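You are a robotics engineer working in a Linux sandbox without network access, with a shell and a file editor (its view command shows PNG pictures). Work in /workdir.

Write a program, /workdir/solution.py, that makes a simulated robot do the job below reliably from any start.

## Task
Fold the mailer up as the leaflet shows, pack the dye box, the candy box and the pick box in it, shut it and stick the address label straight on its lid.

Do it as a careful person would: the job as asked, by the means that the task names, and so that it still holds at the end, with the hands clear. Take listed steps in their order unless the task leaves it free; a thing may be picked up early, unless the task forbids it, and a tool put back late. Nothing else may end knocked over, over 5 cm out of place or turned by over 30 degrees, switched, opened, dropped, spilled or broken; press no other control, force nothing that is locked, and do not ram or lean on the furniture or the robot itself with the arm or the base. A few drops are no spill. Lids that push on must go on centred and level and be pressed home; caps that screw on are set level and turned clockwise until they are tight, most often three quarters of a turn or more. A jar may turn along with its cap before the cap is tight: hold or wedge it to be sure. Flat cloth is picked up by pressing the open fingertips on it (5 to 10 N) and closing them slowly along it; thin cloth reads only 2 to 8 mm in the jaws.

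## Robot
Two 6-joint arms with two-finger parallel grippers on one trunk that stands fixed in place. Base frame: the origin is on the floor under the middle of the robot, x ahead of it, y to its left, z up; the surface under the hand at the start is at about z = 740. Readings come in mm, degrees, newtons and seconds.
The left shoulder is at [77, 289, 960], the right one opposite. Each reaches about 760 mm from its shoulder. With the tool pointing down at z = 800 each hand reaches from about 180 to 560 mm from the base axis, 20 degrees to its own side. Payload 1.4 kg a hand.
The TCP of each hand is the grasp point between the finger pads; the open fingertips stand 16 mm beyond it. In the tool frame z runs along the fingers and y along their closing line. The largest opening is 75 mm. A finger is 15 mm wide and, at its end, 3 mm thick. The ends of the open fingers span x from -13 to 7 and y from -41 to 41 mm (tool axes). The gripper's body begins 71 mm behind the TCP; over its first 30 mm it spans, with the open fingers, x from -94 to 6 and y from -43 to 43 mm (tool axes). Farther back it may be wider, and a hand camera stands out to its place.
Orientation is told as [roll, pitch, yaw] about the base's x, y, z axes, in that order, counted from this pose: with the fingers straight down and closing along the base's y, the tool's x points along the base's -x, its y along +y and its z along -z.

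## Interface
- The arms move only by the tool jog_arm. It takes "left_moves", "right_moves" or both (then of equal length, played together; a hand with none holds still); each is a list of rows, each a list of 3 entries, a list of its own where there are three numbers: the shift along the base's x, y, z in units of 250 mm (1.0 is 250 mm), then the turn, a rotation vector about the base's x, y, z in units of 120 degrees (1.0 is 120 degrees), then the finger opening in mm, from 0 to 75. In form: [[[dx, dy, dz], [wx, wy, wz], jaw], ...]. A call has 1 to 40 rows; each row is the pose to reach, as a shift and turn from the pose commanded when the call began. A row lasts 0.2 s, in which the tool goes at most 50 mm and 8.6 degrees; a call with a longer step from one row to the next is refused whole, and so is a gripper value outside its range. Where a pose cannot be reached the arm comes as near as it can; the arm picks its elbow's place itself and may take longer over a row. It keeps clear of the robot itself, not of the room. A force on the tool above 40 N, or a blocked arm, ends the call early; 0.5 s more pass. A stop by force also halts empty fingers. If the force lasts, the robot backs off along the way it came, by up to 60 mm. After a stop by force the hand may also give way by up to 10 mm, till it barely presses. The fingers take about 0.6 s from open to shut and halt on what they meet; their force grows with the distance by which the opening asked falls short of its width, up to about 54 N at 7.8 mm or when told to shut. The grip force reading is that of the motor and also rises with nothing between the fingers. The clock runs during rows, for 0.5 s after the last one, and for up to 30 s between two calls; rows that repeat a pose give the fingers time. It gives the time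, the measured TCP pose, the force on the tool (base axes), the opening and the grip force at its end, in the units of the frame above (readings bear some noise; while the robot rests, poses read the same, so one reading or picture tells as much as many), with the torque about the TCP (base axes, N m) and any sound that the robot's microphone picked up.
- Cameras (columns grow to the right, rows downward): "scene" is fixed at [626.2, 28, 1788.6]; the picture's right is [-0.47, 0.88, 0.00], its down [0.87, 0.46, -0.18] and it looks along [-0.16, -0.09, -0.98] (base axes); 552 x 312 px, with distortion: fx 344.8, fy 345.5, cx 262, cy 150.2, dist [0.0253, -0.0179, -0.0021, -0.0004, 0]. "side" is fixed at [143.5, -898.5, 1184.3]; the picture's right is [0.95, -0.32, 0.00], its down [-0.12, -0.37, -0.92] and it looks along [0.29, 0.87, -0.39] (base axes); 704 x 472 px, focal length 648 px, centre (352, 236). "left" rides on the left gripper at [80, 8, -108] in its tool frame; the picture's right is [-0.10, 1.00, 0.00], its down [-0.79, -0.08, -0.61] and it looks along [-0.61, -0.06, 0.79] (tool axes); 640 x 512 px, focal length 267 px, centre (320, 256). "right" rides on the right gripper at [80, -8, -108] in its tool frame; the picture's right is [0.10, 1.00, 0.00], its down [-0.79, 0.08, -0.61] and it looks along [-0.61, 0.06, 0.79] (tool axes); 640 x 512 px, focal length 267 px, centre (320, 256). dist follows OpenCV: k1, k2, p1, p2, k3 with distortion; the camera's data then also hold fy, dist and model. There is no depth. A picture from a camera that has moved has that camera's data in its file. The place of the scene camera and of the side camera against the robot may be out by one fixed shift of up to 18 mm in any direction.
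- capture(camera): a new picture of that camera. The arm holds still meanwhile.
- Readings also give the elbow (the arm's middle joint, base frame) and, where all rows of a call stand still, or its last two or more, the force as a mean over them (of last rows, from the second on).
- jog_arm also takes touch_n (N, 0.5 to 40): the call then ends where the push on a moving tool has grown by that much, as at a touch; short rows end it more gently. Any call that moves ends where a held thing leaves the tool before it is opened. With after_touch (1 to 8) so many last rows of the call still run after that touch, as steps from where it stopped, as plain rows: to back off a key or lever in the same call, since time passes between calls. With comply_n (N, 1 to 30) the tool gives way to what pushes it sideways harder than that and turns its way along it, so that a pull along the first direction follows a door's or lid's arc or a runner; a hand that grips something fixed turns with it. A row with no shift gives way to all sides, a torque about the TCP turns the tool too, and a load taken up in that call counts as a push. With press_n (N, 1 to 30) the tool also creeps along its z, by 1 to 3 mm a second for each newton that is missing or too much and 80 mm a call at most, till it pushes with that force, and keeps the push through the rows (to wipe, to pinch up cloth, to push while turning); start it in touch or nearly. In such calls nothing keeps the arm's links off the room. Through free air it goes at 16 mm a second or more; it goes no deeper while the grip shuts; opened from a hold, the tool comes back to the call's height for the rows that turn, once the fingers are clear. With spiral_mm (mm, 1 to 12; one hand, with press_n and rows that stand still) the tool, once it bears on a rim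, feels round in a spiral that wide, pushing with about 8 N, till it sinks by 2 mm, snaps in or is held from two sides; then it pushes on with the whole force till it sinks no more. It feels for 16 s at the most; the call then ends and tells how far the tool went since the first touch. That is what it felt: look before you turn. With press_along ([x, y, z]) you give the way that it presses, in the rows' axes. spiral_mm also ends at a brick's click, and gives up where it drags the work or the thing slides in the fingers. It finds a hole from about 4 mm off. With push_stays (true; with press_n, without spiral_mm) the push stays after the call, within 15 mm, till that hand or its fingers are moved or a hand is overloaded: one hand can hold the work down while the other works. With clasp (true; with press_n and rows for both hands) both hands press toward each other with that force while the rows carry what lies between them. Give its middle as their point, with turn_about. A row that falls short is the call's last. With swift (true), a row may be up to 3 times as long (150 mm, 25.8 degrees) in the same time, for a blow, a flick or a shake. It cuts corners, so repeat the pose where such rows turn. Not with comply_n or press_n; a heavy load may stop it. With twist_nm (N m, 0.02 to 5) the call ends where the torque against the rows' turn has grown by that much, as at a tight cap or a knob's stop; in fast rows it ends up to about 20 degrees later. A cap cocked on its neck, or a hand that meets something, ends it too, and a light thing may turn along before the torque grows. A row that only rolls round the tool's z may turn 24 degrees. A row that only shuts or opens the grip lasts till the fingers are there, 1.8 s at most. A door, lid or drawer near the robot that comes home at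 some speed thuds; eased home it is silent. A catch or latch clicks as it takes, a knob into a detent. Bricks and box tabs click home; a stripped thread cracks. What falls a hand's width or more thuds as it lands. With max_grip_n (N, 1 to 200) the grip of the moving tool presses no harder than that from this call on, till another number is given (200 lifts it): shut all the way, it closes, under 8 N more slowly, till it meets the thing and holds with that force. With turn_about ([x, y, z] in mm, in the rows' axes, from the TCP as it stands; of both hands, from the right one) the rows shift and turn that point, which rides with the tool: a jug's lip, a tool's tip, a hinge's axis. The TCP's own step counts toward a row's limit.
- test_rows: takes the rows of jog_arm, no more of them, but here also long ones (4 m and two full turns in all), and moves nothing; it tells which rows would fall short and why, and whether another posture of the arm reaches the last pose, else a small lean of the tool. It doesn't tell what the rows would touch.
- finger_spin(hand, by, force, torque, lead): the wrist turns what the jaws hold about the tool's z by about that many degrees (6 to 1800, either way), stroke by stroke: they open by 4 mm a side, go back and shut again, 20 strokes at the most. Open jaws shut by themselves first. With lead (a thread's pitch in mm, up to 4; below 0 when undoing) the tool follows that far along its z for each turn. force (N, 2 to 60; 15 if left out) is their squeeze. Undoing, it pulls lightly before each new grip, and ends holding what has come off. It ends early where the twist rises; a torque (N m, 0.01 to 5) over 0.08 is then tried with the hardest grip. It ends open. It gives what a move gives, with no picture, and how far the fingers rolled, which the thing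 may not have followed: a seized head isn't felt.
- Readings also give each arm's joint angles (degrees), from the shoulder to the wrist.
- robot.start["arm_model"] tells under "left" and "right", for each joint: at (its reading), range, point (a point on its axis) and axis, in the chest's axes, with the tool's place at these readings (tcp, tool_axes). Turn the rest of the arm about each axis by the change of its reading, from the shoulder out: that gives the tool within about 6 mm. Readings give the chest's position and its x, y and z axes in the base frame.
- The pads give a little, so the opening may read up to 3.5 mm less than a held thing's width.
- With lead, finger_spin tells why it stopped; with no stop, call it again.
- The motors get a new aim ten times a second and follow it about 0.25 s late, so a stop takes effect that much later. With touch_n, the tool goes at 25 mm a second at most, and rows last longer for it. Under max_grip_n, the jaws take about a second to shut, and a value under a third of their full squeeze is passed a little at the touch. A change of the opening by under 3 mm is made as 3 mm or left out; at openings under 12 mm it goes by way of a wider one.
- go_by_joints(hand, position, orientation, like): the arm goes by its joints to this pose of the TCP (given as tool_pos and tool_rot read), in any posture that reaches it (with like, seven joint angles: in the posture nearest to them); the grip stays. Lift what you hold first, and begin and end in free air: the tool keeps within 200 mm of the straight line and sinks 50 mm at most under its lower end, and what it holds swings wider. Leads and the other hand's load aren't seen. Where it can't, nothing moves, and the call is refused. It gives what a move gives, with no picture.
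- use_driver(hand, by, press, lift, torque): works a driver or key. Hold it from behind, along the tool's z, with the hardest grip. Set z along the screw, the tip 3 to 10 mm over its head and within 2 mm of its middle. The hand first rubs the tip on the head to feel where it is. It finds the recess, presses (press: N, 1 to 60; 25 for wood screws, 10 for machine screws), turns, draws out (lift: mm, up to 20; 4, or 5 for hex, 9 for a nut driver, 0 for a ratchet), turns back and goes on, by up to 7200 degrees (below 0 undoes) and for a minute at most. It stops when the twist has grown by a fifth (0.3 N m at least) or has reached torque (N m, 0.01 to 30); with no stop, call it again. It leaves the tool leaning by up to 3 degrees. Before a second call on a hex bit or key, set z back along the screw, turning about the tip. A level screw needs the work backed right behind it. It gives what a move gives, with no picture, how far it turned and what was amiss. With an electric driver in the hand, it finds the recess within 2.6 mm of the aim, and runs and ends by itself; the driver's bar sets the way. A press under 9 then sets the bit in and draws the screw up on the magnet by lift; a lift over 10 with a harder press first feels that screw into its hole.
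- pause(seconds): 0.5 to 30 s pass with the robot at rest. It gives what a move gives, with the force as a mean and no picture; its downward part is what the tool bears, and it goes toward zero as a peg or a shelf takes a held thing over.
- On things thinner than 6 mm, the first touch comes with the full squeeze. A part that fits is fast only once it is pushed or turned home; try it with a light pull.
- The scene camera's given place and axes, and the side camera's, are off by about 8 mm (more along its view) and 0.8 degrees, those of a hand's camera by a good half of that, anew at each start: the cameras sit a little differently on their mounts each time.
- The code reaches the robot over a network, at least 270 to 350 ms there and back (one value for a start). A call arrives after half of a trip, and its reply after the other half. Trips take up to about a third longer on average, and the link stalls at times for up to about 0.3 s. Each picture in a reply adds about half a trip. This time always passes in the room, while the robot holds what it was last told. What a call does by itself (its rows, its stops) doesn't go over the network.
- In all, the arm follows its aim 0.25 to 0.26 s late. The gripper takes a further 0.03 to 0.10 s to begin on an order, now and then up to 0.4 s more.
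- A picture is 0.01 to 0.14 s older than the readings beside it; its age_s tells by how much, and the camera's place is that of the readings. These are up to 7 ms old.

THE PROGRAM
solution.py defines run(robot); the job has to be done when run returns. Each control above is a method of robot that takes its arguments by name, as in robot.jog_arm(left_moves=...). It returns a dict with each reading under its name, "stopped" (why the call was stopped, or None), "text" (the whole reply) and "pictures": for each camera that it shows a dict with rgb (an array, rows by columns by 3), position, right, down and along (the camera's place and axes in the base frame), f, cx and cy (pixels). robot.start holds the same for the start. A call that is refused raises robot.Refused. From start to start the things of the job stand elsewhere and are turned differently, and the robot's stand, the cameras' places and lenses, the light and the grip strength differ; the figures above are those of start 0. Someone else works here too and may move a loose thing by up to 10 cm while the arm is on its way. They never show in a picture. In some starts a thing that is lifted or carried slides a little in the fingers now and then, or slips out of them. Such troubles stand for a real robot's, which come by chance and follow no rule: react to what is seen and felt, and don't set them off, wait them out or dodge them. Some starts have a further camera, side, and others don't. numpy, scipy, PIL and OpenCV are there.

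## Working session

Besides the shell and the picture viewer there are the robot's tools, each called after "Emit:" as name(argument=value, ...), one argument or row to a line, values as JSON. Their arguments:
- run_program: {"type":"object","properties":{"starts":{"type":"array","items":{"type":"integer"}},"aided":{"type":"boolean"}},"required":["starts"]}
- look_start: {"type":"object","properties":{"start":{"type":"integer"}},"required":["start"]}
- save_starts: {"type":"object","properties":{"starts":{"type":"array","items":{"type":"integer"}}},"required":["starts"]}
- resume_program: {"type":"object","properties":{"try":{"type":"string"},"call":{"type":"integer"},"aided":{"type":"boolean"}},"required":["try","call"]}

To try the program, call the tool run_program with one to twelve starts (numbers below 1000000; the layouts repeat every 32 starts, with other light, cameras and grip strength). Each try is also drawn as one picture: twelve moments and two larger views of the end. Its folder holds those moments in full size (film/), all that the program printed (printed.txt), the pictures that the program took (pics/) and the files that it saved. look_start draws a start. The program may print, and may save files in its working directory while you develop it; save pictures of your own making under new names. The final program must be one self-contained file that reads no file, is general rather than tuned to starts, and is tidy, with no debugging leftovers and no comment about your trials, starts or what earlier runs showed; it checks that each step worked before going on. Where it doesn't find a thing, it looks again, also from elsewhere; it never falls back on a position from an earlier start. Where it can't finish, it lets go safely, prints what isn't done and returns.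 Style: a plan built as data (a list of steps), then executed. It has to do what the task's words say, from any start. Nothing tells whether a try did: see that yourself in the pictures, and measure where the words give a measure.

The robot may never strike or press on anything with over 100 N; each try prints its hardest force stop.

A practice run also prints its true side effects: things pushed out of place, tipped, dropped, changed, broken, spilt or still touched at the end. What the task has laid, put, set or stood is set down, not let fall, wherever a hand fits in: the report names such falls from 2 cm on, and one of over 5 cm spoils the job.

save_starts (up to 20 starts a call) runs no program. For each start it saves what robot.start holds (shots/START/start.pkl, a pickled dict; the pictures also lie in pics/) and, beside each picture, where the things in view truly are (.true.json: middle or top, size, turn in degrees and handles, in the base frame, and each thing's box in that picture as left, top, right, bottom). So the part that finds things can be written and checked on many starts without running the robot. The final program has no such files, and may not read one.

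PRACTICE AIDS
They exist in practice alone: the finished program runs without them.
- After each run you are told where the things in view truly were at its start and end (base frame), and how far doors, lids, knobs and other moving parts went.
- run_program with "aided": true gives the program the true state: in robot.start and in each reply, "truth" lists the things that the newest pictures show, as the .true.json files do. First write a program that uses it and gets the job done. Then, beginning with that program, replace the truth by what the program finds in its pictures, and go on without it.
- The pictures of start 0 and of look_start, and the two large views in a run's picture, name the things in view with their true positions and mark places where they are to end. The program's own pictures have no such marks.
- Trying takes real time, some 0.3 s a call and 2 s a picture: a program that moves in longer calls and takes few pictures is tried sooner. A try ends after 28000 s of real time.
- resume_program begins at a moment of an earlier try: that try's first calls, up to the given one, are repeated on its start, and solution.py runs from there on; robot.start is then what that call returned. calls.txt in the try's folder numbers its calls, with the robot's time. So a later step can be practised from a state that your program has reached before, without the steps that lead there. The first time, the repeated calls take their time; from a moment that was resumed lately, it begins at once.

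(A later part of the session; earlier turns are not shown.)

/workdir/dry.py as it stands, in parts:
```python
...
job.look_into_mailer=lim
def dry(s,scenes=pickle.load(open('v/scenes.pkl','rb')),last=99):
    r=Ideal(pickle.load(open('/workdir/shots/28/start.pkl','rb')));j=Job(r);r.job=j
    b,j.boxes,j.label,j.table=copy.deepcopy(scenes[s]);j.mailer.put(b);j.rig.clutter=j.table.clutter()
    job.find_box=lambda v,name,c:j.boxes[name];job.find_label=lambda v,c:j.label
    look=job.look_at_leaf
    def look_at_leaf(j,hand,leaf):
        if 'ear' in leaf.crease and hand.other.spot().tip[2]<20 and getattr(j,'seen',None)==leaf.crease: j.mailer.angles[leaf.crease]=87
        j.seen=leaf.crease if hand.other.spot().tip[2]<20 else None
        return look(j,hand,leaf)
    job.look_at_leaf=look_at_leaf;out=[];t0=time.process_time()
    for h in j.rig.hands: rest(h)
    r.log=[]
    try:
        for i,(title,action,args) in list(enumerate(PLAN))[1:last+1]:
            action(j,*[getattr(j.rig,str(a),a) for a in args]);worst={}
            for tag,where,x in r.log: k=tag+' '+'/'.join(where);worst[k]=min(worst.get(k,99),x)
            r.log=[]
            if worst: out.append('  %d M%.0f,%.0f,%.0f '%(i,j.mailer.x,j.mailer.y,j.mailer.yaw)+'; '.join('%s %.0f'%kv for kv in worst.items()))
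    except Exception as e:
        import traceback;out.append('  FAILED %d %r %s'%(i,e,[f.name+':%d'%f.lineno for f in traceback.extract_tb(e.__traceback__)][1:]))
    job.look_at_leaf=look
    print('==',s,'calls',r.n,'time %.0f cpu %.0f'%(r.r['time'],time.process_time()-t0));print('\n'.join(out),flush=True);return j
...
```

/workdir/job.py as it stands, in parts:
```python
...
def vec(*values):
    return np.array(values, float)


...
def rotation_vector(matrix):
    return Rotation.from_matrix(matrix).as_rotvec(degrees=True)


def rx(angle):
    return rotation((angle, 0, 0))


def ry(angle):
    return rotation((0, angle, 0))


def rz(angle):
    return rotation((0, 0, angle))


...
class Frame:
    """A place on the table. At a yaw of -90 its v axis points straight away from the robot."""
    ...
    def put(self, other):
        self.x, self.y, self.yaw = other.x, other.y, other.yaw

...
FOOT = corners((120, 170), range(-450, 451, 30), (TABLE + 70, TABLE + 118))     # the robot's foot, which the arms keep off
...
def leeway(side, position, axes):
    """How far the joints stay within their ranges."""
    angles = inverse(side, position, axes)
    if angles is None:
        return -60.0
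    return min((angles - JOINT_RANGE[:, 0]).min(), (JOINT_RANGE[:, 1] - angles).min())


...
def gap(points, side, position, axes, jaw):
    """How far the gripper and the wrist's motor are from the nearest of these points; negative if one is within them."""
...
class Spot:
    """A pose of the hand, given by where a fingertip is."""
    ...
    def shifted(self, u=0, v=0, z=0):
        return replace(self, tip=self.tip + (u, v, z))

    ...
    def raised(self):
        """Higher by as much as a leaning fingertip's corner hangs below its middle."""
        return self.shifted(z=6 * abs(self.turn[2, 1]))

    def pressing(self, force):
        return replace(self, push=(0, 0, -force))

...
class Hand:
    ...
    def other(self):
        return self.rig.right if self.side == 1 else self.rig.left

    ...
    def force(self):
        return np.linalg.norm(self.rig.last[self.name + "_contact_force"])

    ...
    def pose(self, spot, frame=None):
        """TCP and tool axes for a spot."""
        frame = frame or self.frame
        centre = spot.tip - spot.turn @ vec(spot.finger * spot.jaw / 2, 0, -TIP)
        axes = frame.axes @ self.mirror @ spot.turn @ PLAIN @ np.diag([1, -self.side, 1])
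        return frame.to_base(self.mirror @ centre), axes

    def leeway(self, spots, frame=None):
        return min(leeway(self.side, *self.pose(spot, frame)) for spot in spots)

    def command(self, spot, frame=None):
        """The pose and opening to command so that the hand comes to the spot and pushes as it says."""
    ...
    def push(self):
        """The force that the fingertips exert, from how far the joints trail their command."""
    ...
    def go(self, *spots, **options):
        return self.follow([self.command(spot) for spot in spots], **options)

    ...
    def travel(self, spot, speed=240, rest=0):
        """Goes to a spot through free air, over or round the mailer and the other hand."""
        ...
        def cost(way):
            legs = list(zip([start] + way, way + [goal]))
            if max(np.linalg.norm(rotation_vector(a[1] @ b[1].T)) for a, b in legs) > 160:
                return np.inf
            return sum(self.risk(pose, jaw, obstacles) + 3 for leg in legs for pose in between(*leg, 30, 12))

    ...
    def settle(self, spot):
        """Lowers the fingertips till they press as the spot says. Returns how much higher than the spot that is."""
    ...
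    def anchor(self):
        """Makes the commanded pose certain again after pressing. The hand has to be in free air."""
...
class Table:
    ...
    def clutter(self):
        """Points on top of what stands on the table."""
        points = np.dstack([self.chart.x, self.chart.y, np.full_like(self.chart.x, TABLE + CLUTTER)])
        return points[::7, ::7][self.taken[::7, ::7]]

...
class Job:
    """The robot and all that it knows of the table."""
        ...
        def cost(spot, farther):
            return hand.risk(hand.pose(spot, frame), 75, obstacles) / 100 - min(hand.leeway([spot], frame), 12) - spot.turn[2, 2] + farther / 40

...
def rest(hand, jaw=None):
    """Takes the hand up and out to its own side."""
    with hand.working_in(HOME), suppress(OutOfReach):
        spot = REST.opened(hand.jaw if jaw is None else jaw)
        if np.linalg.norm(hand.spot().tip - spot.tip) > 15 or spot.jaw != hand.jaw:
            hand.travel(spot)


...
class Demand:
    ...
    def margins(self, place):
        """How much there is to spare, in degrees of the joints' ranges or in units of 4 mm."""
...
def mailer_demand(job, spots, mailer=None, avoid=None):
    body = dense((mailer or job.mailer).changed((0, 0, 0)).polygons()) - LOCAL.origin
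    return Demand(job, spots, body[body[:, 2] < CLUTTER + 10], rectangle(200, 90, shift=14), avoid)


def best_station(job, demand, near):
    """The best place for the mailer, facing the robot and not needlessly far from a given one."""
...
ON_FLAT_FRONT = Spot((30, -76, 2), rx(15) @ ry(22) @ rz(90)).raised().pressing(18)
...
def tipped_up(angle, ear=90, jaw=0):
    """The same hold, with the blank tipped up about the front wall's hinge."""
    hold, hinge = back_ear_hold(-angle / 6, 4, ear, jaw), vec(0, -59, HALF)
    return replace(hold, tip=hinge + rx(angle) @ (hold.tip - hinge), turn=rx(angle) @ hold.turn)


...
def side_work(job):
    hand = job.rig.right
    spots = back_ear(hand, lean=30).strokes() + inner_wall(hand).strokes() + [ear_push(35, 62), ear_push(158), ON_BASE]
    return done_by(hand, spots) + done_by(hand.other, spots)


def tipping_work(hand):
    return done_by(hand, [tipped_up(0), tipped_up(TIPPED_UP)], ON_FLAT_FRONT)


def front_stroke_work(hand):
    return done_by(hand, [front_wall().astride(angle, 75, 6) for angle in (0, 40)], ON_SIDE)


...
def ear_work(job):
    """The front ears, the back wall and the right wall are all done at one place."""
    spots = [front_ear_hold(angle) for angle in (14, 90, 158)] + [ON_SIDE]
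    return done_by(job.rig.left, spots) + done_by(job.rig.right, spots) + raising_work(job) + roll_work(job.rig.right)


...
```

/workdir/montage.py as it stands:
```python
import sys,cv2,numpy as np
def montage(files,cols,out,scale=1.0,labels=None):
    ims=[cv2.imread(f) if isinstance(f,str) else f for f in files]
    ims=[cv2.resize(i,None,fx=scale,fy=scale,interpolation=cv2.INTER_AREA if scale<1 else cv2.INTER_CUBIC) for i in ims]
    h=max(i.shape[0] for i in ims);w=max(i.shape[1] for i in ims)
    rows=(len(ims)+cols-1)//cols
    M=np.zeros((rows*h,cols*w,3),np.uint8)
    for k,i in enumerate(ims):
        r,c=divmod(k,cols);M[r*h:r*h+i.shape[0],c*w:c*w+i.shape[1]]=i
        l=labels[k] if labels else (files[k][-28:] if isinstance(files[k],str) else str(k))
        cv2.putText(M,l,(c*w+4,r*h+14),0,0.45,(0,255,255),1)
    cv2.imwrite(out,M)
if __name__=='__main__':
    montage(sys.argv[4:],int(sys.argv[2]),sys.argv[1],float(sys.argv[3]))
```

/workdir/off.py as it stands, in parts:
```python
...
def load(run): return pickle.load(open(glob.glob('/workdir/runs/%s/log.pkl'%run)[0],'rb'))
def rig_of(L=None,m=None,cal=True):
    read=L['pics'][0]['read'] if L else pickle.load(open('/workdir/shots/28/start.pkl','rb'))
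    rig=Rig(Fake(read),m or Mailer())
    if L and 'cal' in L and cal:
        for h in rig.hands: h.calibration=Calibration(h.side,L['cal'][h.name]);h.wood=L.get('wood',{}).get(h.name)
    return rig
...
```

```bash
cd /workdir; cat > m29.py <<'E'
from off import *
scenes=pickle.load(open('v/scenes.pkl','rb'))
class R:
    class Refused(Exception): pass
    start=pickle.load(open('/workdir/shots/28/start.pkl','rb'))
for s in map(int,sys.argv[1:]):
    j=Job(R());b,j.boxes,j.label,j.table=copy.deepcopy(scenes[s]);j.mailer.put(b);j.rig.clutter=j.table.clutter()
    j.boxes={}
    work=side_work(j)+tipping_work(j.rig.right)+front_stroke_work(j.rig.right)
    d=mailer_demand(j,work);g=best_station(j,d,j.mailer)
    print(s,'front',j.table.front,'station',round(g.x),round(g.y),round(g.yaw),d.margins(g))
    for place in [g]+([Frame(326,84,-86)] if s==29 else []):
      for h in j.rig.hands:
        dd=mailer_demand(j,tipping_work(h));print('   tip',h.name,round(dd.cost(place)),dd.margins(place),'hold leeway',round(h.other.leeway([ON_FLAT_FRONT],place)),round(h.other.leeway([ON_FLAT_FRONT.shifted(z=90)],place)), h.other.pose(ON_FLAT_FRONT,place)[0])
E
python3 m29.py 29 14 17 20 23 24 26 28 31 2
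```

```text
29 front 150.0 station 328 90 -90 [  9.2   4.3   7.3 127.   28.   40.4   0.3]
   tip left 130 [ 12.9  37.7   7.3 127.   28.   40.4   0.3] hold leeway 55 61 [248.2  54.  758.5]
   tip right 130 [ 17.3  25.6   7.3 127.   28.   40.4   0.3] hold leeway 17 26 [248.2 126.  758.5]
   tip left 132 [ 15.3  38.    6.8 127.   28.1  38.2   0.2] hold leeway 52 58 [248.9  42.5 758.5]
   tip right 131 [ 18.9  29.3   6.8 127.   27.   38.2   0.3] hold leeway 19 28 [243.8 114.3 758.5]
14 front 244.0 station 431 -45 -100 [  7.9   8.3   8.7 127.   32.4  38.9   9.8]
   tip left 7104 [-60.   36.7   8.7 127.   29.7  38.9  18.3] hold leeway 45 52 [345.9 -65.8 758.5]
   tip right 0 [ 32.6  28.2   8.7 127.   32.4  38.9   9.8] hold leeway 58 62 [359.1   4.9 758.5]
17 front 248.0 station 394 -19 -90 [  7.    9.9   7.7 127.   20.5  32.9   6.2]
   tip left 3 [ 28.8  51.    7.7 127.   20.5  32.9   6.2] hold leeway 41 47 [314.2 -54.7 758.5]
   tip right 3 [ 30.9  14.    7.7 127.   20.5  32.9   6.2] hold leeway 48 54 [314.2  17.2 758.5]
20 front 244.0 station 394 -60 -90 [  7.8  14.7  15.8 127.   21.5  33.9   6.2]
   tip left 3 [ 20.   48.   15.8 127.   21.5  33.9   6.2] hold leeway 34 41 [314.2 -96.  758.5]
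   tip right 3 [ 24.6  37.4  15.8 127.   21.5  33.9   6.2] hold leeway 57 63 [314.2 -24.  758.5]
23 front 244.0 station 419 -56 -100 [  8.3   7.1  10.4 127.   29.4  35.9   7.4]
   tip left 7104 [-60.   34.3  10.4 127.   26.7  35.9  15.5] hold leeway 41 48 [333.9 -77.1 758.5]
   tip right 0 [ 32.3  18.7  10.4 127.   29.4  35.9   7.4] hold leeway 58 64 [347.1  -6.3 758.5]
24 front 192.0 station 361 4 -84 [  8.5   7.7  12.7 127.   25.6  36.2   4.8]
   tip left 130 [ 33.6  42.3  12.7 127.   27.1  36.2   0.3] hold leeway 38 45 [285.4 -40.4 758.5]
   tip right 10 [ 28.8  36.9  12.7 127.   25.6  36.2   4.8] hold leeway 40 47 [277.8  31.2 758.5]
26 front 240.0 station 402 -52 -90 [  7.2  10.5  15.8 127.   24.5  36.9   7.7]
   tip left 0 [ 16.9  47.   15.8 127.   24.5  36.9   7.7] hold leeway 36 43 [322.2 -88.5 758.5]
   tip right 0 [ 26.8  23.1  15.8 127.   24.5  36.9   7.7] hold leeway 57 62 [322.2 -16.5 758.5]
28 front 240.0 station 415 4 -99 [  7.8   8.    7.8 127.   29.2  36.6   7. ]
   tip left 0 [  7.5  35.5   7.8 127.   26.8  36.6  13.8] hold leeway 51 57 [330.5 -19.3 758.5]
   tip right 1 [ 31.2  16.3   7.8 127.   29.2  36.6   7. ] hold leeway 46 53 [341.8  51.8 758.5]
31 front 192.0 station 367 75 -92 [  5.4   5.5  12.2 127.   27.9  39.5   3.6]
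   tip left 10 [ 18.6  41.9  12.2 127.   27.6  39.5   4.8] hold leeway 57 63 [286.2  41.1 758.5]
   tip right 20 [ 26.2  28.5  12.2 127.   27.9  39.5   3.6] hold leeway 26 34 [288.1 113.1 758.5]
2 front 156.0 station 356 -49 -81 [ 11.3   8.    4.6 127.   33.1  42.8   4.8]
   tip left 142 [ 27.8  40.4   4.6 127.   35.4  42.8   0.3] hold leeway 28 35 [282.8 -96.8 758.5]
   tip right 22 [ 19.6  33.2   4.6 127.   33.1  42.8   4.8] hold leeway 53 59 [271.5 -25.7 758.5]
```

```bash
cd /workdir; cat > exp6.py <<'E'
import sys
sys.path.insert(0,'/workdir')
import job
from job import *
np.set_printoptions(precision=1,suppress=True,linewidth=200)
def main(robot):
    j=Job(robot);rig=j.rig
    call=rig.call
    def logged(control,**k):
        r=call(control,**k)
        if control=='jog_arm':
            h=rig.left if 'left_moves' in k else rig.right
            t=r['text'];i=t.find('reach')
            print('   ',h.name[0],len(k[h.name+'_moves']),'tip',h.spot().tip,'F',vec(*r[h.name+'_contact_force']),'stop',r['stopped'],t[max(0,i-120):i+200].replace('\n',' ') if i>=0 else '')
        return r
    rig.call=logged
    for h in rig.hands: rest(h)
    for place in (Frame(326,84,-86),Frame(330,0,-90)):
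      j.mailer.put(place)
      for h in rig.hands:
        h.other.travel(tipped_up(0).shifted(z=20))
        for lean,v in ((15,-76),(7,-74)):
            spot=Spot((30,v,2),rx(lean)@ry(22)@rz(90)).raised().pressing(18)
            print(place.x,place.y,h.name,lean)
            try:
                h.travel(spot.pressing(0).shifted(z=90));h.go(spot.pressing(0).shifted(z=14),rest=1)
                print('  height',h.settle(spot),h.push())
            except Trouble as t: print('  TROUBLE',t)
            try: h.go(spot.pressing(0).shifted(z=90));h.anchor()
            except Trouble as t: print('  TROUBLE up',t)
        for each in (h,h.other): rest(each)
E
cat > solution.py <<'E'
import sys
sys.path.insert(0,'/workdir')
import exp6
def run(robot): exp6.main(robot)
E
grep -n "def rest" -A14 job.py
```

```text
1218:def rest(hand, jaw=None):
1219-    """Takes the hand up and out to its own side."""
1220-    with hand.working_in(HOME), suppress(OutOfReach):
1221-        spot = REST.opened(hand.jaw if jaw is None else jaw)
1222-        if np.linalg.norm(hand.spot().tip - spot.tip) > 15 or spot.jaw != hand.jaw:
1223-            hand.travel(spot)
1224-
1225-
1226-def table_chart(job):
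1227-    return Chart((TRUNK - 20, 850), (job.mailer.y - 480, job.mailer.y + 480))
1228-
1229-
1230-def look_about(job, x):
1231-    """Pictures of the table on both sides of the mailer, so far ahead of the robot."""
1232-    views = []
```

Emit:
run_program(
  starts=[317],
  aided=true,
)

```text
start 317: the program ran to its end; ended at 120 s after 62 calls; force stops 1, the hardest at 48 N; side effects: none; picture: runs/144_start317/film.png
truly, at the start (base frame, mm): mailer middle [331.0, -44.0, 741.0], turned -89.0 degrees; dye box middle [292.0, 270.0, 748.0], turned -143.0 degrees; mailer inside top [335.0, -44.0, 743.0], turned -89.0 degrees; candy box middle [452.0, 290.0, 748.0], turned 154.0 degrees; pick box middle [266.0, -345.0, 748.0], turned 47.0 degrees; address label middle [457.0, -257.0, 815.0], turned -96.0 degrees; mailer left outer wall middle [327.0, 94.0, 741.0], turned to -0.0 degrees (shut 90.0, open 0.0); mailer right outer wall middle [334.0, -183.0, 741.0], turned to -0.0 degrees (shut 90.0, open 0.0); mailer left wall top middle [326.0, 133.0, 741.0], turned to 0.0 degrees (shut 90.0, open 0.0); mailer right wall top middle [335.0, -221.0, 741.0], turned to 0.0 degrees (shut 90.0, open 0.0); mailer right back ear middle [427.0, -168.0, 741.0], turned to 0.0 degrees (shut 90.0, open 0.0); mailer left front ear middle [235.0, 80.0, 741.0], turned to -0.0 degrees (shut 90.0, open 0.0); mailer left back ear middle [420.0, 85.0, 741.0], turned to 0.0 degrees (shut 90.0, open 0.0); mailer left inner wall middle [325.0, 170.0, 741.0], turned to 0.0 degrees (shut 90.0, open 0.0); mailer right inner wall middle [336.0, -259.0, 741.0], turned to 0.0 degrees (shut 90.0, open 0.0); label feeder middle [492.0, -260.0, 777.0], turned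 -96.0 degrees
truly, at the end (base frame, mm): mailer middle [332.0, -44.0, 742.0], turned -88.0 degrees; dye box middle [292.0, 270.0, 748.0], turned -143.0 degrees; mailer inside top [336.0, -44.0, 743.0], turned -88.0 degrees; candy box middle [452.0, 290.0, 748.0], turned 154.0 degrees; pick box middle [266.0, -345.0, 748.0], turned 47.0 degrees; address label middle [457.0, -257.0, 815.0], turned -96.0 degrees; fresh egg middle [290.0, 406.0, 772.0], turned -90.0 degrees; fresh egg middle [218.0, 406.0, 772.0], turned -90.0 degrees; fresh egg middle [290.0, 468.0, 772.0], turned -90.0 degrees; mailer right inner wall middle [338.0, -259.0, 742.0], turned to -0.0 degrees (shut 90.0, open 0.0); mailer right wall top middle [337.0, -221.0, 742.0], turned to -0.0 degrees (shut 90.0, open 0.0); fresh egg middle [218.0, 468.0, 772.0], turned -90.0 degrees; cooker lid middle [437.0, 478.0, 778.0], turned -88.0 degrees; pulp tray middle [254.0, 468.0, 749.0], turned -90.0 degrees; label feeder middle [492.0, -260.0, 777.0], turned -96.0 degrees; mailer right outer wall middle [336.0, -183.0, 742.0], turned to 0.0 degrees (shut 90.0, open 0.0)
truly, parts that move: mailer left outer wall turns from 90 (shut) to 0 (open) degrees: -0 at the start, -0 to -0 on the way, 0 at the end; mailer right outer wall turns from 90 (shut) to 0 (open) degrees: -0 at the start, -0 to -0 on the way, 0 at the end; mailer left wall top turns from 90 (shut) to 0 (open) degrees: 0 at the start, 0 to 0 on the way, -0 at the end; mailer right wall top turns from 90 (shut) to 0 (open) degrees: 0 at the start, 0 to 0 on the way, -0 at the end; mailer right back ear turns from 90 (shut) to 0 (open) degrees: 0 at the start, 0 to 0 on the way, -0 at the end; mailer left front ear turns from 90 (shut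) to 0 (open) degrees: -0 at the start, -0 to -0 on the way, 0 at the end; mailer left back ear turns from 90 (shut) to 0 (open) degrees: 0 at the start, 0 to 0 on the way, 0 at the end; mailer left inner wall turns from 90 (shut) to 0 (open) degrees: 0 at the start, 0 to 0 on the way, -0 at the end
2.3 -3.2  0.3] stop None 
    r 3 tip [ 32.9 -74.3  20.2] F [-0.8 -0.2  2.5] stop None 
    r 9 tip [ 34.6 -76.5   5.8] F [-1.3 -3.4 25.9] stop None 
  height 3.0 [ -2.    1.  -19.8]
    r 3 tip [ 25.3 -69.6  93.3] F [ 0.1  0.8 -1.5] stop None 
    r 13 tip [338.6   4.6 198.7] F [-3.1  0.3 -0.8] stop None 
    l 5 tip [341.9   3.2 198.4] F [-0.5  0.  -1.5] stop None 
    r 7 tip [100.4  82.4  52.6] F [-3.1 -1.1 -0.5] stop None 
330 0 left 15
    l 12 tip [ 35.2 -81.1  92.8] F [0.2 0.3 0.5] stop None 
    l 3 tip [ 32.9 -79.   17.8] F [0.1 0.2 3. ] stop None 
    l 9 tip [ 33.2 -80.4   2.6] F [-0.9  0.6 12.7] stop None 
    l 2 tip [ 33.5 -80.3   1.5] F [-5.7  4.4 24.4] stop None 
    l 2 tip [ 33.9 -80.3   1. ] F [-6.   4.2 26.9] stop None 
  height -1.0092197307950812 [ -2.4   2.3 -20.8]
    l 3 tip [ 22.2 -72.8  94.6] F [-1.1  0.  -1.4] stop None 
330 0 left 7
    l 2 tip [ 26.6 -68.7  95.9] F [-1.3  1.5 -0.2] stop None 
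    l 3 tip [ 33.6 -75.6  18.7] F [-0.5 -0.5  1.9] stop None 
    l 8 tip [ 34.3 -76.1   2.8] F [-0.6 -0.1 14.6] stop None 
    l 2 tip [ 35.  -76.2   2.1] F [-5.3  4.2 26.4] stop None 
  height 0.0 [ -0.7   0.2 -16.3]
    l 3 tip [ 24.3 -69.3  94. ] F [ 0.3  0.1 -1.1] stop None 
    l 12 tip [339.5   2.8 199.3] F [-2.9 -0.6 -1.8] stop None 
    r 7 tip [340.    3.8 197.1] F [ 0.1 -0.2 -1.5] stop None 
    l 7 tip [101.4  82.7  53.3] F [-3.1  1.9  0.4] stop None 
330 0 right 15
    r 12 tip [ 36.1 -81.1  92.9] F [-1.2 -1.7  0.2] stop None 
    r 3 tip [ 33.3 -78.9  18.7] F [0.  0.2 1.6] stop None 
    r 9 tip [ 32.6 -76.1  11.1] F [-0.6 -0.6  7.9] stop stopped in row 5 (right hand): the force on the tool passed its limit at 48 N (the readings are from after the stop); the commanded pose is now the measured one 
  TROUBLE the right hand was stopped: stopped in row 5 (right hand): the force on the tool passed its limit at 48 N (the readings are from after the stop); the commanded pose is now the measured one
    r 3 tip [ 26.6 -74.4  91.5] F [-0.3  0.5 -2.4] stop None 
330 0 right 7
    r 2 tip [ 28.7 -68.7  95.9] F [-2.4 -2.1  0.7] stop None 
    r 3 tip [ 33.9 -74.6  19. ] F [0.  0.6 2.4] stop None 
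    r 8 tip [ 35.6 -76.3   5.9] F [-2.4 -3.9 27.7] stop None 
  height 3.0 [ -2.9   1.7 -22. ]
    r 3 tip [ 26.5 -70.2  93.5] F [-1.2 -1.3 -1. ] stop None 
    r 12 tip [338.3   4.5 199. ] F [-2.8 -1.  -1.7] stop None 
    l 7 tip [339.6   4.6 197.2] F [ 0.1  0.5 -1.7] stop None 
    l 1 tip [340.6   1.6 199.3] F [-1.1 -0.5 -1.7] stop None
```

```bash
cd /workdir; cut -c1-420 runs/144_start317/printed.txt | head -40
```

```text
    l 6 tip [338.   -3.  199.6] F [-3.7  0.2 -0.9] stop None 
    r 4 tip [337.5  -1.6 200. ] F [ 4.3 -0.3  1.4] stop None 
    r 8 tip [97.1 88.  51.2] F [-2.9 -2.   0.2] stop None 
326 84 left 15
    l 12 tip [ 33.9 -82.9  92.7] F [-0.3 -0.1  0.7] stop None 
    l 3 tip [ 34.1 -79.4  17.4] F [ 0.5 -0.4  2.3] stop None 
    l 9 tip [ 35.8 -83.3   1.2] F [ 1.5 -2.6  0. ] stop None 
    l 2 tip [ 36.4 -83.5   0.3] F [-3.9  2.2 20.7] stop None 
  height 0.0 [ -1.7   2.4 -18.5]
    l 3 tip [ 21.6 -72.6  96.3] F [ 0.6  0.6 -1.8] stop None 
326 84 left 7
    l 2 tip [ 28.1 -68.4  95.5] F [-2.1  1.3 -0.5] stop None 
    l 3 tip [ 35.1 -77.1  16.9] F [-0.6  0.5  0.9] stop None 
    l 8 tip [ 37.8 -78.6   1.9] F [ 0.8 -2.1 -2.4] stop None 
    l 2 tip [ 38.2 -80.    0.9] F [-0.1  0.6 12.9] stop None 
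    l 2 tip [ 38.2 -79.8   0.5] F [-4.4  3.8 26.9] stop None 
  height -1.2201594774235591 [ -3.8   2.6 -23.3]
    l 3 tip [ 27.2 -69.9  94.7] F [ 0.4 -0.4 -3.3] stop None 
    l 12 tip [339.6   4.3 199.2] F [-3.7  0.8 -0.3] stop None 
    r 8 tip [338.8   3.2 197.2] F [ 0.2 -0.1 -1.8] stop None 
    l 5 tip [102.1  79.4  52.7] F [-3.   1.2 -0.1] stop None 
326 84 right 15
    r 13 tip [ 34.4 -78.3  93.6] F [-0.8 -2.3  0.7] stop None 
    r 3 tip [ 31.1 -78.3  19.5] F [0.5 0.  1.5] stop None 
    r 9 tip [ 34.7 -79.7   5.5] F [-4.3 -3.3 30. ] stop None 
  height 3.0 [ -2.5   2.1 -21.5]
    r 3 tip [ 24.3 -73.4  95.1] F [ 0.2  0.  -1.7] stop None 
326 84 right 7
    r 2 tip [ 27.3 -69.1  95.8] F [-2.3 -3.2  0.3] stop None 
    r 3 tip [ 32.9 -74.3  20.2] F [-0.8 -0.2  2.5] stop None 
    r 9 tip [ 34.6 -76.5   5.8] F [-1.3 -3.4 25.9] stop None 
  height 3.0 [ -2.    1.  -19.8]
    r 3 tip [ 25.3 -69.6  93.3] F [ 0.1  0.8 -1.5] stop None 
    r 13 tip [338.6   4.6 198.7] F [-3.1  0.3 -0.8] stop None 
    l 5 tip [341.9   3.2 198.4] F [-0.5  0.  -1.5] stop None 
    r 7 tip [100.4  82.4  52.6] F [-3.1 -1.1 -0.5] stop None 
330 0 left 15
    l 12 tip [ 35.2 -81.1  92.8] F [0.2 0.3 0.5] stop None 
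    l 3 tip [ 32.9 -79.   17.8] F [0.1 0.2 3. ] stop None 
    l 9 tip [ 33.2 -80.4   2.6] F [-0.9  0.6 12.7] stop None 
```

```bash
cd /workdir; cat > exp6.py <<'E'
import sys
sys.path.insert(0,'/workdir')
import job
from job import *
np.set_printoptions(precision=1,suppress=True,linewidth=200)
def main(robot):
    j=Job(robot);rig=j.rig
    for h in rig.hands: rest(h)
    S=lambda lean,v: Spot((30,v,2),rx(lean)@ry(22)@rz(90)).raised().pressing(18)
    j.mailer.put(Frame(326,84,-86))
    for h in rig.hands:
        h.other.travel(tipped_up(0).shifted(z=20))
        h.travel(S(15,-76).pressing(0).shifted(z=60))
        for lean,v in ((15,-76),(9,-72)):
          for dx in (0,-5,-10,-15,-20,-25,-30,-40):
            p,R,jaw=h.command(S(lean,v).shifted(v=dx))
            r=robot.test_rows(**{h.name+'_moves':[[((p-h.aim[0])/250).tolist(),(rotation_vector(R@h.aim[1].T)/120).tolist(),0.]]})
            print(h.name,lean,dx,r['text'][:230].replace('\n',' '))
        for each in (h,h.other): rest(each)
    j.mailer.put(Frame(330,0,-90));h=rig.right
    spot=S(15,-76).shifted(z=-1.5)
    h.travel(spot.pressing(0).shifted(z=90))
    for speed in (30,12,30,12,30,12,20,20):
        try:
            h.go(spot.pressing(0).shifted(z=14),rest=1)
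            h.go(*[spot.pressing(0).shifted(z=-3)]*2,spot.shifted(z=3),speed=speed,rest=1)
            print('speed',speed,h.force,h.push())
        except Trouble as t: print('speed',speed,t)
        h.go(spot.pressing(0).shifted(z=60));h.anchor()
E
```

```text
(no output)
```

Emit:
run_program(
  starts=[317],
  aided=true,
)

```text
start 317: the program ran to its end; ended at 93 s after 75 calls; force stops 8, the hardest at 48 N; side effects: none; picture: runs/145_start317/film.png
truly, at the start (base frame, mm): mailer middle [331.0, -44.0, 741.0], turned -89.0 degrees; dye box middle [292.0, 270.0, 748.0], turned -143.0 degrees; mailer inside top [335.0, -44.0, 743.0], turned -89.0 degrees; candy box middle [452.0, 290.0, 748.0], turned 154.0 degrees; pick box middle [266.0, -345.0, 748.0], turned 47.0 degrees; address label middle [457.0, -257.0, 815.0], turned -96.0 degrees; mailer left outer wall middle [327.0, 94.0, 741.0], turned to -0.0 degrees (shut 90.0, open 0.0); mailer right outer wall middle [334.0, -183.0, 741.0], turned to -0.0 degrees (shut 90.0, open 0.0); mailer left wall top middle [326.0, 133.0, 741.0], turned to 0.0 degrees (shut 90.0, open 0.0); mailer right wall top middle [335.0, -221.0, 741.0], turned to 0.0 degrees (shut 90.0, open 0.0); mailer right back ear middle [427.0, -168.0, 741.0], turned to 0.0 degrees (shut 90.0, open 0.0); mailer left front ear middle [235.0, 80.0, 741.0], turned to -0.0 degrees (shut 90.0, open 0.0); mailer left back ear middle [420.0, 85.0, 741.0], turned to 0.0 degrees (shut 90.0, open 0.0); mailer left inner wall middle [325.0, 170.0, 741.0], turned to 0.0 degrees (shut 90.0, open 0.0); mailer right inner wall middle [336.0, -259.0, 741.0], turned to 0.0 degrees (shut 90.0, open 0.0); label feeder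 middle [492.0, -260.0, 777.0], turned -96.0 degrees
truly, at the end (base frame, mm): mailer middle [333.0, -44.0, 742.0], turned -89.0 degrees; dye box middle [292.0, 270.0, 748.0], turned -143.0 degrees; mailer inside top [337.0, -43.0, 743.0], turned -89.0 degrees; candy box middle [452.0, 290.0, 748.0], turned 154.0 degrees; pick box middle [266.0, -345.0, 748.0], turned 47.0 degrees; address label middle [457.0, -257.0, 815.0], turned -96.0 degrees; mailer front wall middle [239.0, -46.0, 742.0], turned to 0.0 degrees (shut 90.0, open 0.0); mailer right front ear middle [243.0, -172.0, 742.0], turned to 0.0 degrees (shut 90.0, open 0.0); mailer left front ear middle [237.0, 80.0, 742.0], turned to 0.0 degrees (shut 90.0, open 0.0); mailer right outer wall middle [336.0, -182.0, 742.0], turned to 0.0 degrees (shut 90.0, open 0.0); mailer left outer wall middle [330.0, 95.0, 742.0], turned to 0.0 degrees (shut 90.0, open 0.0); mailer back wall middle [427.0, -41.0, 742.0], turned to -0.1 degrees (shut 90.0, open 0.0); fresh egg middle [290.0, 406.0, 772.0], turned -90.0 degrees; mailer right wall top middle [337.0, -220.0, 742.0], turned to -0.0 degrees (shut 90.0, open 0.0); mailer left wall top middle [329.0, 133.0, 742.0], turned to -0.0 degrees (shut 90.0, open 0.0); mailer right back ear middle [429.0, -168.0, 742.0], turned to -0.0 degrees (shut 90.0, open 0.0)
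truly, parts that move: mailer left outer wall turns from 90 (shut) to 0 (open) degrees: -0 at the start, -0 to -0 on the way, 0 at the end; mailer right outer wall turns from 90 (shut) to 0 (open) degrees: -0 at the start, -0 to -0 on the way, 0 at the end; mailer left wall top turns from 90 (shut) to 0 (open) degrees: 0 at the start, 0 to 0 on the way, -0 at the end; mailer right wall top turns from 90 (shut) to 0 (open) degrees: 0 at the start, 0 to 0 on the way, -0 at the end; mailer right back ear turns from 90 (shut) to 0 (open) degrees: 0 at the start, 0 to 0 on the way, -0 at the end; mailer left front ear turns from 90 (shut) to 0 (open) degrees: -0 at the start, -0 to -0 on the way, 0 at the end; mailer left back ear turns from 90 (shut) to 0 (open) degrees: 0 at the start, 0 to 0 on the way, 0 at the end; mailer left inner wall turns from 90 (shut) to 0 (open) degrees: 0 at the start, 0 to 0 on the way, 0 at the end
.0] degrees about t
right 9 0 every row is in reach
right 9 -5 every row is in reach
right 9 -10 every row is in reach
right 9 -15 every row is in reach
right 9 -20 every row is in reach
right 9 -25 right hand would fall short: row 1 (row 1: the arm would meet the robot's body; short by 19.0 mm and 2.0 degrees; no clear posture reaches the last pose from here; it does with the tool turned by [-12.0, 9.0, 2.0] degrees about th
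right 9 -30 right hand would fall short: row 1 (row 1: the arm would meet the robot's body; short by 24.0 mm and 3.0 degrees; no clear posture reaches the last pose from here; it does with the tool turned by [-12.0, 9.0, 2.0] degrees about th
right 9 -40 right hand would fall short: row 1 (row 1: the arm would meet the robot's body; short by 27.0 mm and 3.0 degrees; no clear posture reaches the last pose from here; it does with the tool turned by [-2.0, 14.0, 5.0] degrees about th
speed 30 the right hand was stopped: stopped in row 4 (right hand): the force on the tool passed its limit at 48 N (the readings are from after the stop); the commanded pose is now the measured one
speed 12 the right hand was stopped: stopped in row 9 (right hand): the force on the tool passed its limit at 45 N (the readings are from after the stop); the commanded pose is now the measured one
speed 30 the right hand was stopped: stopped in row 4 (right hand): the force on the tool passed its limit at 44 N (the readings are from after the stop); the commanded pose is now the measured one
speed 12 the right hand was stopped: stopped in row 9 (right hand): the force on the tool passed its limit at 48 N (the readings are from after the stop); the commanded pose is now the measured one
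speed 30 the right hand was stopped: stopped in row 4 (right hand): the force on the tool passed its limit at 45 N (the readings are from after the stop); the commanded pose is now the measured one
speed 12 the right hand was stopped: stopped in row 9 (right hand): the force on the tool passed its limit at 46 N (the readings are from after the stop); the commanded pose is now the measured one
speed 20 the right hand was stopped: stopped in row 7 (right hand): the force on the tool passed its limit at 47 N (the readings are from after the stop); the commanded pose is now the measured one
speed 20 the right hand was stopped: stopped in row 7 (right hand): the force on the tool passed its limit at 47 N (the readings are from after the stop); the commanded pose is now the measured one
```

```bash
cd /workdir; cut -c1-300 runs/145_start317/printed.txt
```

```text
left 15 0 every row is in reach
left 15 -5 left hand would fall short: row 1 (row 1: the arm would meet the robot's body; short by 11.0 mm and 1.0 degrees; no clear posture reaches the last pose from here; it does with the tool turned by [0.0, 14.0, -5.0] degrees about the
left 15 -10 left hand would fall short: row 1 (row 1: the arm would meet the robot's body; short by 20.0 mm and 1.0 degrees; no clear posture reaches the last pose from here; it does with the tool turned by [0.0, 14.0, -5.0] degrees about the
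left 15 -15 left hand would fall short: row 1 (row 1: the arm would meet the robot's body; short by 25.0 mm and 1.0 degrees; no clear posture reaches the last pose from here; it does with the tool turned by [0.0, 14.0, -5.0] degrees about the
left 15 -20 left hand would fall short: row 1 (row 1: the arm would meet the robot's body; short by 29.0 mm and 2.0 degrees; no clear posture reaches the last pose from here; it does with the tool turned by [0.0, 14.0, -5.0] degrees about the
left 15 -25 left hand would fall short: row 1 (row 1: the arm would meet the robot's body; short by 35.0 mm and 2.0 degrees; no clear posture reaches the last pose from here; it does with the tool turned by [0.0, 28.0, -10.0] degrees about th
left 15 -30 left hand would fall short: row 1 (row 1: the arm would meet the robot's body; short by 41.0 mm and 2.0 degrees; no clear posture reaches the last pose from here; it does with the tool turned by [0.0, 28.0, -10.0] degrees about th
left 15 -40 left hand would fall short: row 1 (row 1: the arm would meet the robot's body; short by 51.0 mm and 2.0 degrees; no clear posture reaches the last pose from here; it does with the tool turned by [0.0, 28.0, -10.0] degrees about th
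left 9 0 every row is in reach
left 9 -5 every row is in reach
left 9 -10 every row is in reach
left 9 -15 every row is in reach
left 9 -20 every row is in reach
left 9 -25 left hand would fall short: row 1 (row 1: the arm would meet the robot's body; short by 14.0 mm and 2.0 degrees; no clear posture reaches the last pose from here; it does with the tool turned by [0.0, 14.0, -5.0] degrees about the
left 9 -30 left hand would fall short: row 1 (row 1: the arm would meet the robot's body; short by 20.0 mm and 2.0 degrees; no clear posture reaches the last pose from here; it does with the tool turned by [0.0, 14.0, -5.0] degrees about the
left 9 -40 left hand would fall short: row 1 (row 1: the arm would meet the robot's body; short by 35.0 mm and 4.0 degrees; no clear posture reaches the last pose from here; it does with the tool turned by [0.0, 14.0, -5.0] degrees about the
right 15 0 every row is in reach
right 15 -5 right hand would fall short: row 1 (row 1: the arm would meet the robot's body; short by 14.0 mm and 1.0 degrees; no clear posture reaches the last pose from here; it does with the tool turned by [-12.0, 9.0, 2.0] degrees about th
right 15 -10 right hand would fall short: row 1 (row 1: the arm would meet the robot's body; short by 25.0 mm and 2.0 degrees; no clear posture reaches the last pose from here; it does with the tool turned by [-12.0, 9.0, 2.0] degrees about th
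right 15 -15 right hand would fall short: row 1 (row 1: the arm would meet the robot's body; short by 29.0 mm and 2.0 degrees; no clear posture reaches the last pose from here; it does with the tool turned by [-12.0, 9.0, 2.0] degrees about th
right 15 -20 right hand would fall short: row 1 (row 1: the arm would meet the robot's body; short by 31.0 mm and 2.0 degrees; no clear posture reaches the last pose from here; it does with the tool turned by [-2.0, 14.0, 5.0] degrees about th
right 15 -25 right hand would fall short: row 1 (row 1: the arm would meet the robot's body; short by 32.0 mm and 2.0 degrees; no clear posture reaches the last pose from here; it does with the tool turned by [-24.0, 18.0, 3.0] degrees about t
right 15 -30 right hand would fall short: row 1 (row 1: the arm would meet the robot's body; short by 34.0 mm and 2.0 degrees; no clear posture reaches the last pose from here; it does with the tool turned by [-4.0, 28.0, 10.0] degrees about t
right 15 -40 right hand would fall short: row 1 (row 1: the arm would meet the robot's body; short by 43.0 mm and 2.0 degrees; no clear posture reaches the last pose from here; it does with the tool turned by [-4.0, 28.0, 10.0] degrees about t
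right 9 0 every row is in reach
right 9 -5 every row is in reach
right 9 -10 every row is in reach
right 9 -15 every row is in reach
right 9 -20 every row is in reach
right 9 -25 right hand would fall short: row 1 (row 1: the arm would meet the robot's body; short by 19.0 mm and 2.0 degrees; no clear posture reaches the last pose from here; it does with the tool turned by [-12.0, 9.0, 2.0] degrees about th
right 9 -30 right hand would fall short: row 1 (row 1: the arm would meet the robot's body; short by 24.0 mm and 3.0 degrees; no clear posture reaches the last pose from here; it does with the tool turned by [-12.0, 9.0, 2.0] degrees about th
right 9 -40 right hand would fall short: row 1 (row 1: the arm would meet the robot's body; short by 27.0 mm and 3.0 degrees; no clear posture reaches the last pose from here; it does with the tool turned by [-2.0, 14.0, 5.0] degrees about th
speed 30 the right hand was stopped: stopped in row 4 (right hand): the force on the tool passed its limit at 48 N (the readings are from after the stop); the commanded pose is now the measured one
speed 12 the right hand was stopped: stopped in row 9 (right hand): the force on the tool passed its limit at 45 N (the readings are from after the stop); the commanded pose is now the measured one
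speed 30 the right hand was stopped: stopped in row 4 (right hand): the force on the tool passed its limit at 44 N (the readings are from after the stop); the commanded pose is now the measured one
speed 12 the right hand was stopped: stopped in row 9 (right hand): the force on the tool passed its limit at 48 N (the readings are from after the stop); the commanded pose is now the measured one
speed 30 the right hand was stopped: stopped in row 4 (right hand): the force on the tool passed its limit at 45 N (the readings are from after the stop); the commanded pose is now the measured one
speed 12 the right hand was stopped: stopped in row 9 (right hand): the force on the tool passed its limit at 46 N (the readings are from after the stop); the commanded pose is now the measured one
speed 20 the right hand was stopped: stopped in row 7 (right hand): the force on the tool passed its limit at 47 N (the readings are from after the stop); the commanded pose is now the measured one
speed 20 the right hand was stopped: stopped in row 7 (right hand): the force on the tool passed its limit at 47 N (the readings are from after the stop); the commanded pose is now the measured one
```

```bash
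cd /workdir; grep -n "class Trouble" -A10 job.py; grep -n "ON_FLAT_FRONT\|settle(" job.py; cat ed.py; cat > m29.py <<'E'
from off import *
scenes=pickle.load(open('v/scenes.pkl','rb'))
class R:
    class Refused(Exception): pass
    start=pickle.load(open('/workdir/shots/28/start.pkl','rb'))
def slab(j,work,place): return round(mailer_demand(j,work).margins(place)[6]*4)
for s in map(int,sys.argv[1:]):
    j=Job(R());b,j.boxes,j.label,j.table=copy.deepcopy(scenes[s]);j.mailer.put(b);j.rig.clutter=j.table.clutter()
    j.boxes={}
    work=side_work(j)+tipping_work(j.rig.right)+front_stroke_work(j.rig.right)
    d=mailer_demand(j,work);g=best_station(j,d,j.mailer)
    for place in [g]+([Frame(326,84,-86),Frame(338,2,-87)] if s==29 else []):
      print(s,'front',j.table.front,round(place.x),round(place.y),round(place.yaw),end=' | ')
      for h in j.rig.hands:
        print(h.name,'hold slab',slab(j,[(h,ON_FLAT_FRONT)],place),'gap',round(gap(FOOT,h.side,*h.pose(ON_FLAT_FRONT,place),0)),'stroke',slab(j,front_stroke_work(h),place),round(mailer_demand(j,front_stroke_work(h)).cost(place)),end=' | ')
      e=best_station(j,mailer_demand(j,ear_work(j)),place);print('ear',round(e.x),round(e.y),round(e.yaw),mailer_demand(j,ear_work(j)).margins(e))
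E
python3 m29.py 29 2 24 31 17 & python3 m29.py 12 13 19 25 27 & python3 m29.py 0 1 3 4 5 6 & wait
```

```text
22:class Trouble(Exception):
23-    """A step did not go as it should."""
24-
25-
26-class OutOfReach(Trouble):
27-    """A hand did not get to where it was sent."""
28-
29-
30-# ---------------------------------------------------------------- geometry
31-
32-def vec(*values):
468:    def settle(self, spot):
1431:ON_FLAT_FRONT = Spot((30, -76, 2), rx(15) @ ry(22) @ rz(90)).raised().pressing(18)
1504:    return done_by(hand, [tipped_up(0), tipped_up(TIPPED_UP)], ON_FLAT_FRONT)
1548:    height = 1.8 + hand.settle(landed(wide, 1.8))
1648:    hand.settle(spot)
1704:    with held_down(hand.other, ON_FLAT_FRONT):
2060:            spot = spot.pressing(7).shifted(z=hand.settle(spot.pressing(7)))
def sub(f,a,b):
    f='/workdir/src/'+f;s=open(f).read();assert s.count(a)==1,(f,s.count(a),a);open(f,'w').write(s.replace(a,b,1))
def between(f,a,b,new):
    f='/workdir/src/'+f;s=open(f).read();i=s.index(a);k=s.index(b,i+1) if b else len(s);open(f,'w').write(s[:i]+new+s[k:])
12 front 150.0 350 -19 -84 | left hold slab 29 gap 34 stroke 17 35 | right hold slab 25 gap 31 stroke 21 28 | ear 350 0 -87 [  9.5   9.8   4.  127.   43.4  44.6   3.9]
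13 front 200.0 397 -45 -90 | left hold slab 73 gap 77 stroke 70 235 | right hold slab 73 gap 77 stroke 70 1 | ear 393 -45 -90 [ 10.6  13.8   8.1 127.   43.5  44.6  12.6]
19 front 150.0 350 8 -81 | left hold slab 26 gap 31 stroke 15 34 | right hold slab 25 gap 29 stroke 21 24 | ear 384 82 -72 [  6.7   3.2   3.7 127.   45.9  47.1   7.5]
25 front 196.0 387 -56 -87 | left hold slab 64 gap 69 stroke 57 26 | right hold slab 62 gap 67 stroke 59 1 | ear 383 -49 -90 [  9.1   8.2   8.6 127.   42.   43.1  10.1]
27 front 150.0 334 -68 -96 | left hold slab 9 gap 17 stroke 5 94 | right hold slab 13 gap 17 stroke 1 149 | ear 340 -26 -92 [ 10.5   2.1   2.8 127.   41.6  42.7   0.5]
29 front 150.0 328 90 -90 | left hold slab 4 gap 12 stroke 2 124 | right hold slab 4 gap 12 stroke 2 124 | ear 331 22 -90 [  7.8   1.1   6.6 127.   40.   41.1  -1. ]
29 front 150.0 326 84 -86 | left hold slab 4 gap 10 stroke -5 216 | right hold slab 1 gap 8 stroke -2 177 | ear 331 22 -90 [  7.8   1.1   6.6 127.   40.   41.1  -1. ]
29 front 150.0 338 2 -87 | left hold slab 15 gap 20 stroke 8 315 | right hold slab 13 gap 21 stroke 10 55 | ear 331 19 -90 [  8.4   1.1   6.6 127.   40.   41.1  -1. ]
2 front 156.0 356 -49 -81 | left hold slab 32 gap 37 stroke 21 20 | right hold slab 31 gap 36 stroke 27 14 | ear 356 11 -90 [ 12.6   2.5   5.9 127.   45.2  46.4   3.5]
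24 front 192.0 361 4 -84 | left hold slab 40 gap 44 stroke 28 1 | right hold slab 36 gap 41 stroke 32 0 | ear 361 41 -90 [  8.    4.5  11.4 127.   37.5  38.6   4.7]
31 front 192.0 367 75 -92 | left hold slab 43 gap 47 stroke 40 0 | right hold slab 44 gap 49 stroke 39 7 | ear 351 4 -90 [ 13.5   2.1   7.  127.   35.   36.1   2.3]
17 front 248.0 394 -19 -90 | left hold slab 70 gap 75 stroke 68 20 | right hold slab 70 gap 74 stroke 68 1 | ear 395 -15 -90 [ 15.5  19.2   8.6 127.   32.   33.1  13.1]
0 front 240.0 415 -45 -96 | left hold slab 90 gap 94 stroke 86 7104 | right hold slab 94 gap 98 stroke 82 0 | ear 415 -34 -90 [ 14.2   8.   11.6 127.   39.   40.1  18.1]
1 front 188.0 373 15 -90 | left hold slab 49 gap 54 stroke 46 0 | right hold slab 49 gap 54 stroke 46 0 | ear 373 75 -84 [ 12.9   4.    3.1 127.   38.9  40.2   9.2]
3 front 244.0 375 0 -90 | left hold slab 51 gap 56 stroke 48 0 | right hold slab 51 gap 56 stroke 48 0 | ear 385 22 -90 [ 13.4   8.   17.8 127.   30.5  31.6  10.6]
4 front 160.0 354 -30 -84 | left hold slab 33 gap 38 stroke 21 28 | right hold slab 29 gap 33 stroke 25 24 | ear 351 -8 -87 [  8.2   8.6   4.8 127.   41.7  42.9   4.1]
5 front 240.0 415 -56 -99 | left hold slab 90 gap 94 stroke 86 7104 | right hold slab 91 gap 94 stroke 80 0 | ear 415 -56 -90 [ 10.9  16.1  12.6 127.   39.   40.1  18.1]
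6 front 184.0 369 -68 -90 | left hold slab 45 gap 49 stroke 42 15 | right hold slab 45 gap 51 stroke 42 1 | ear 371 -49 -90 [  7.9  12.    6.6 127.   42.   43.1   7.1]
```

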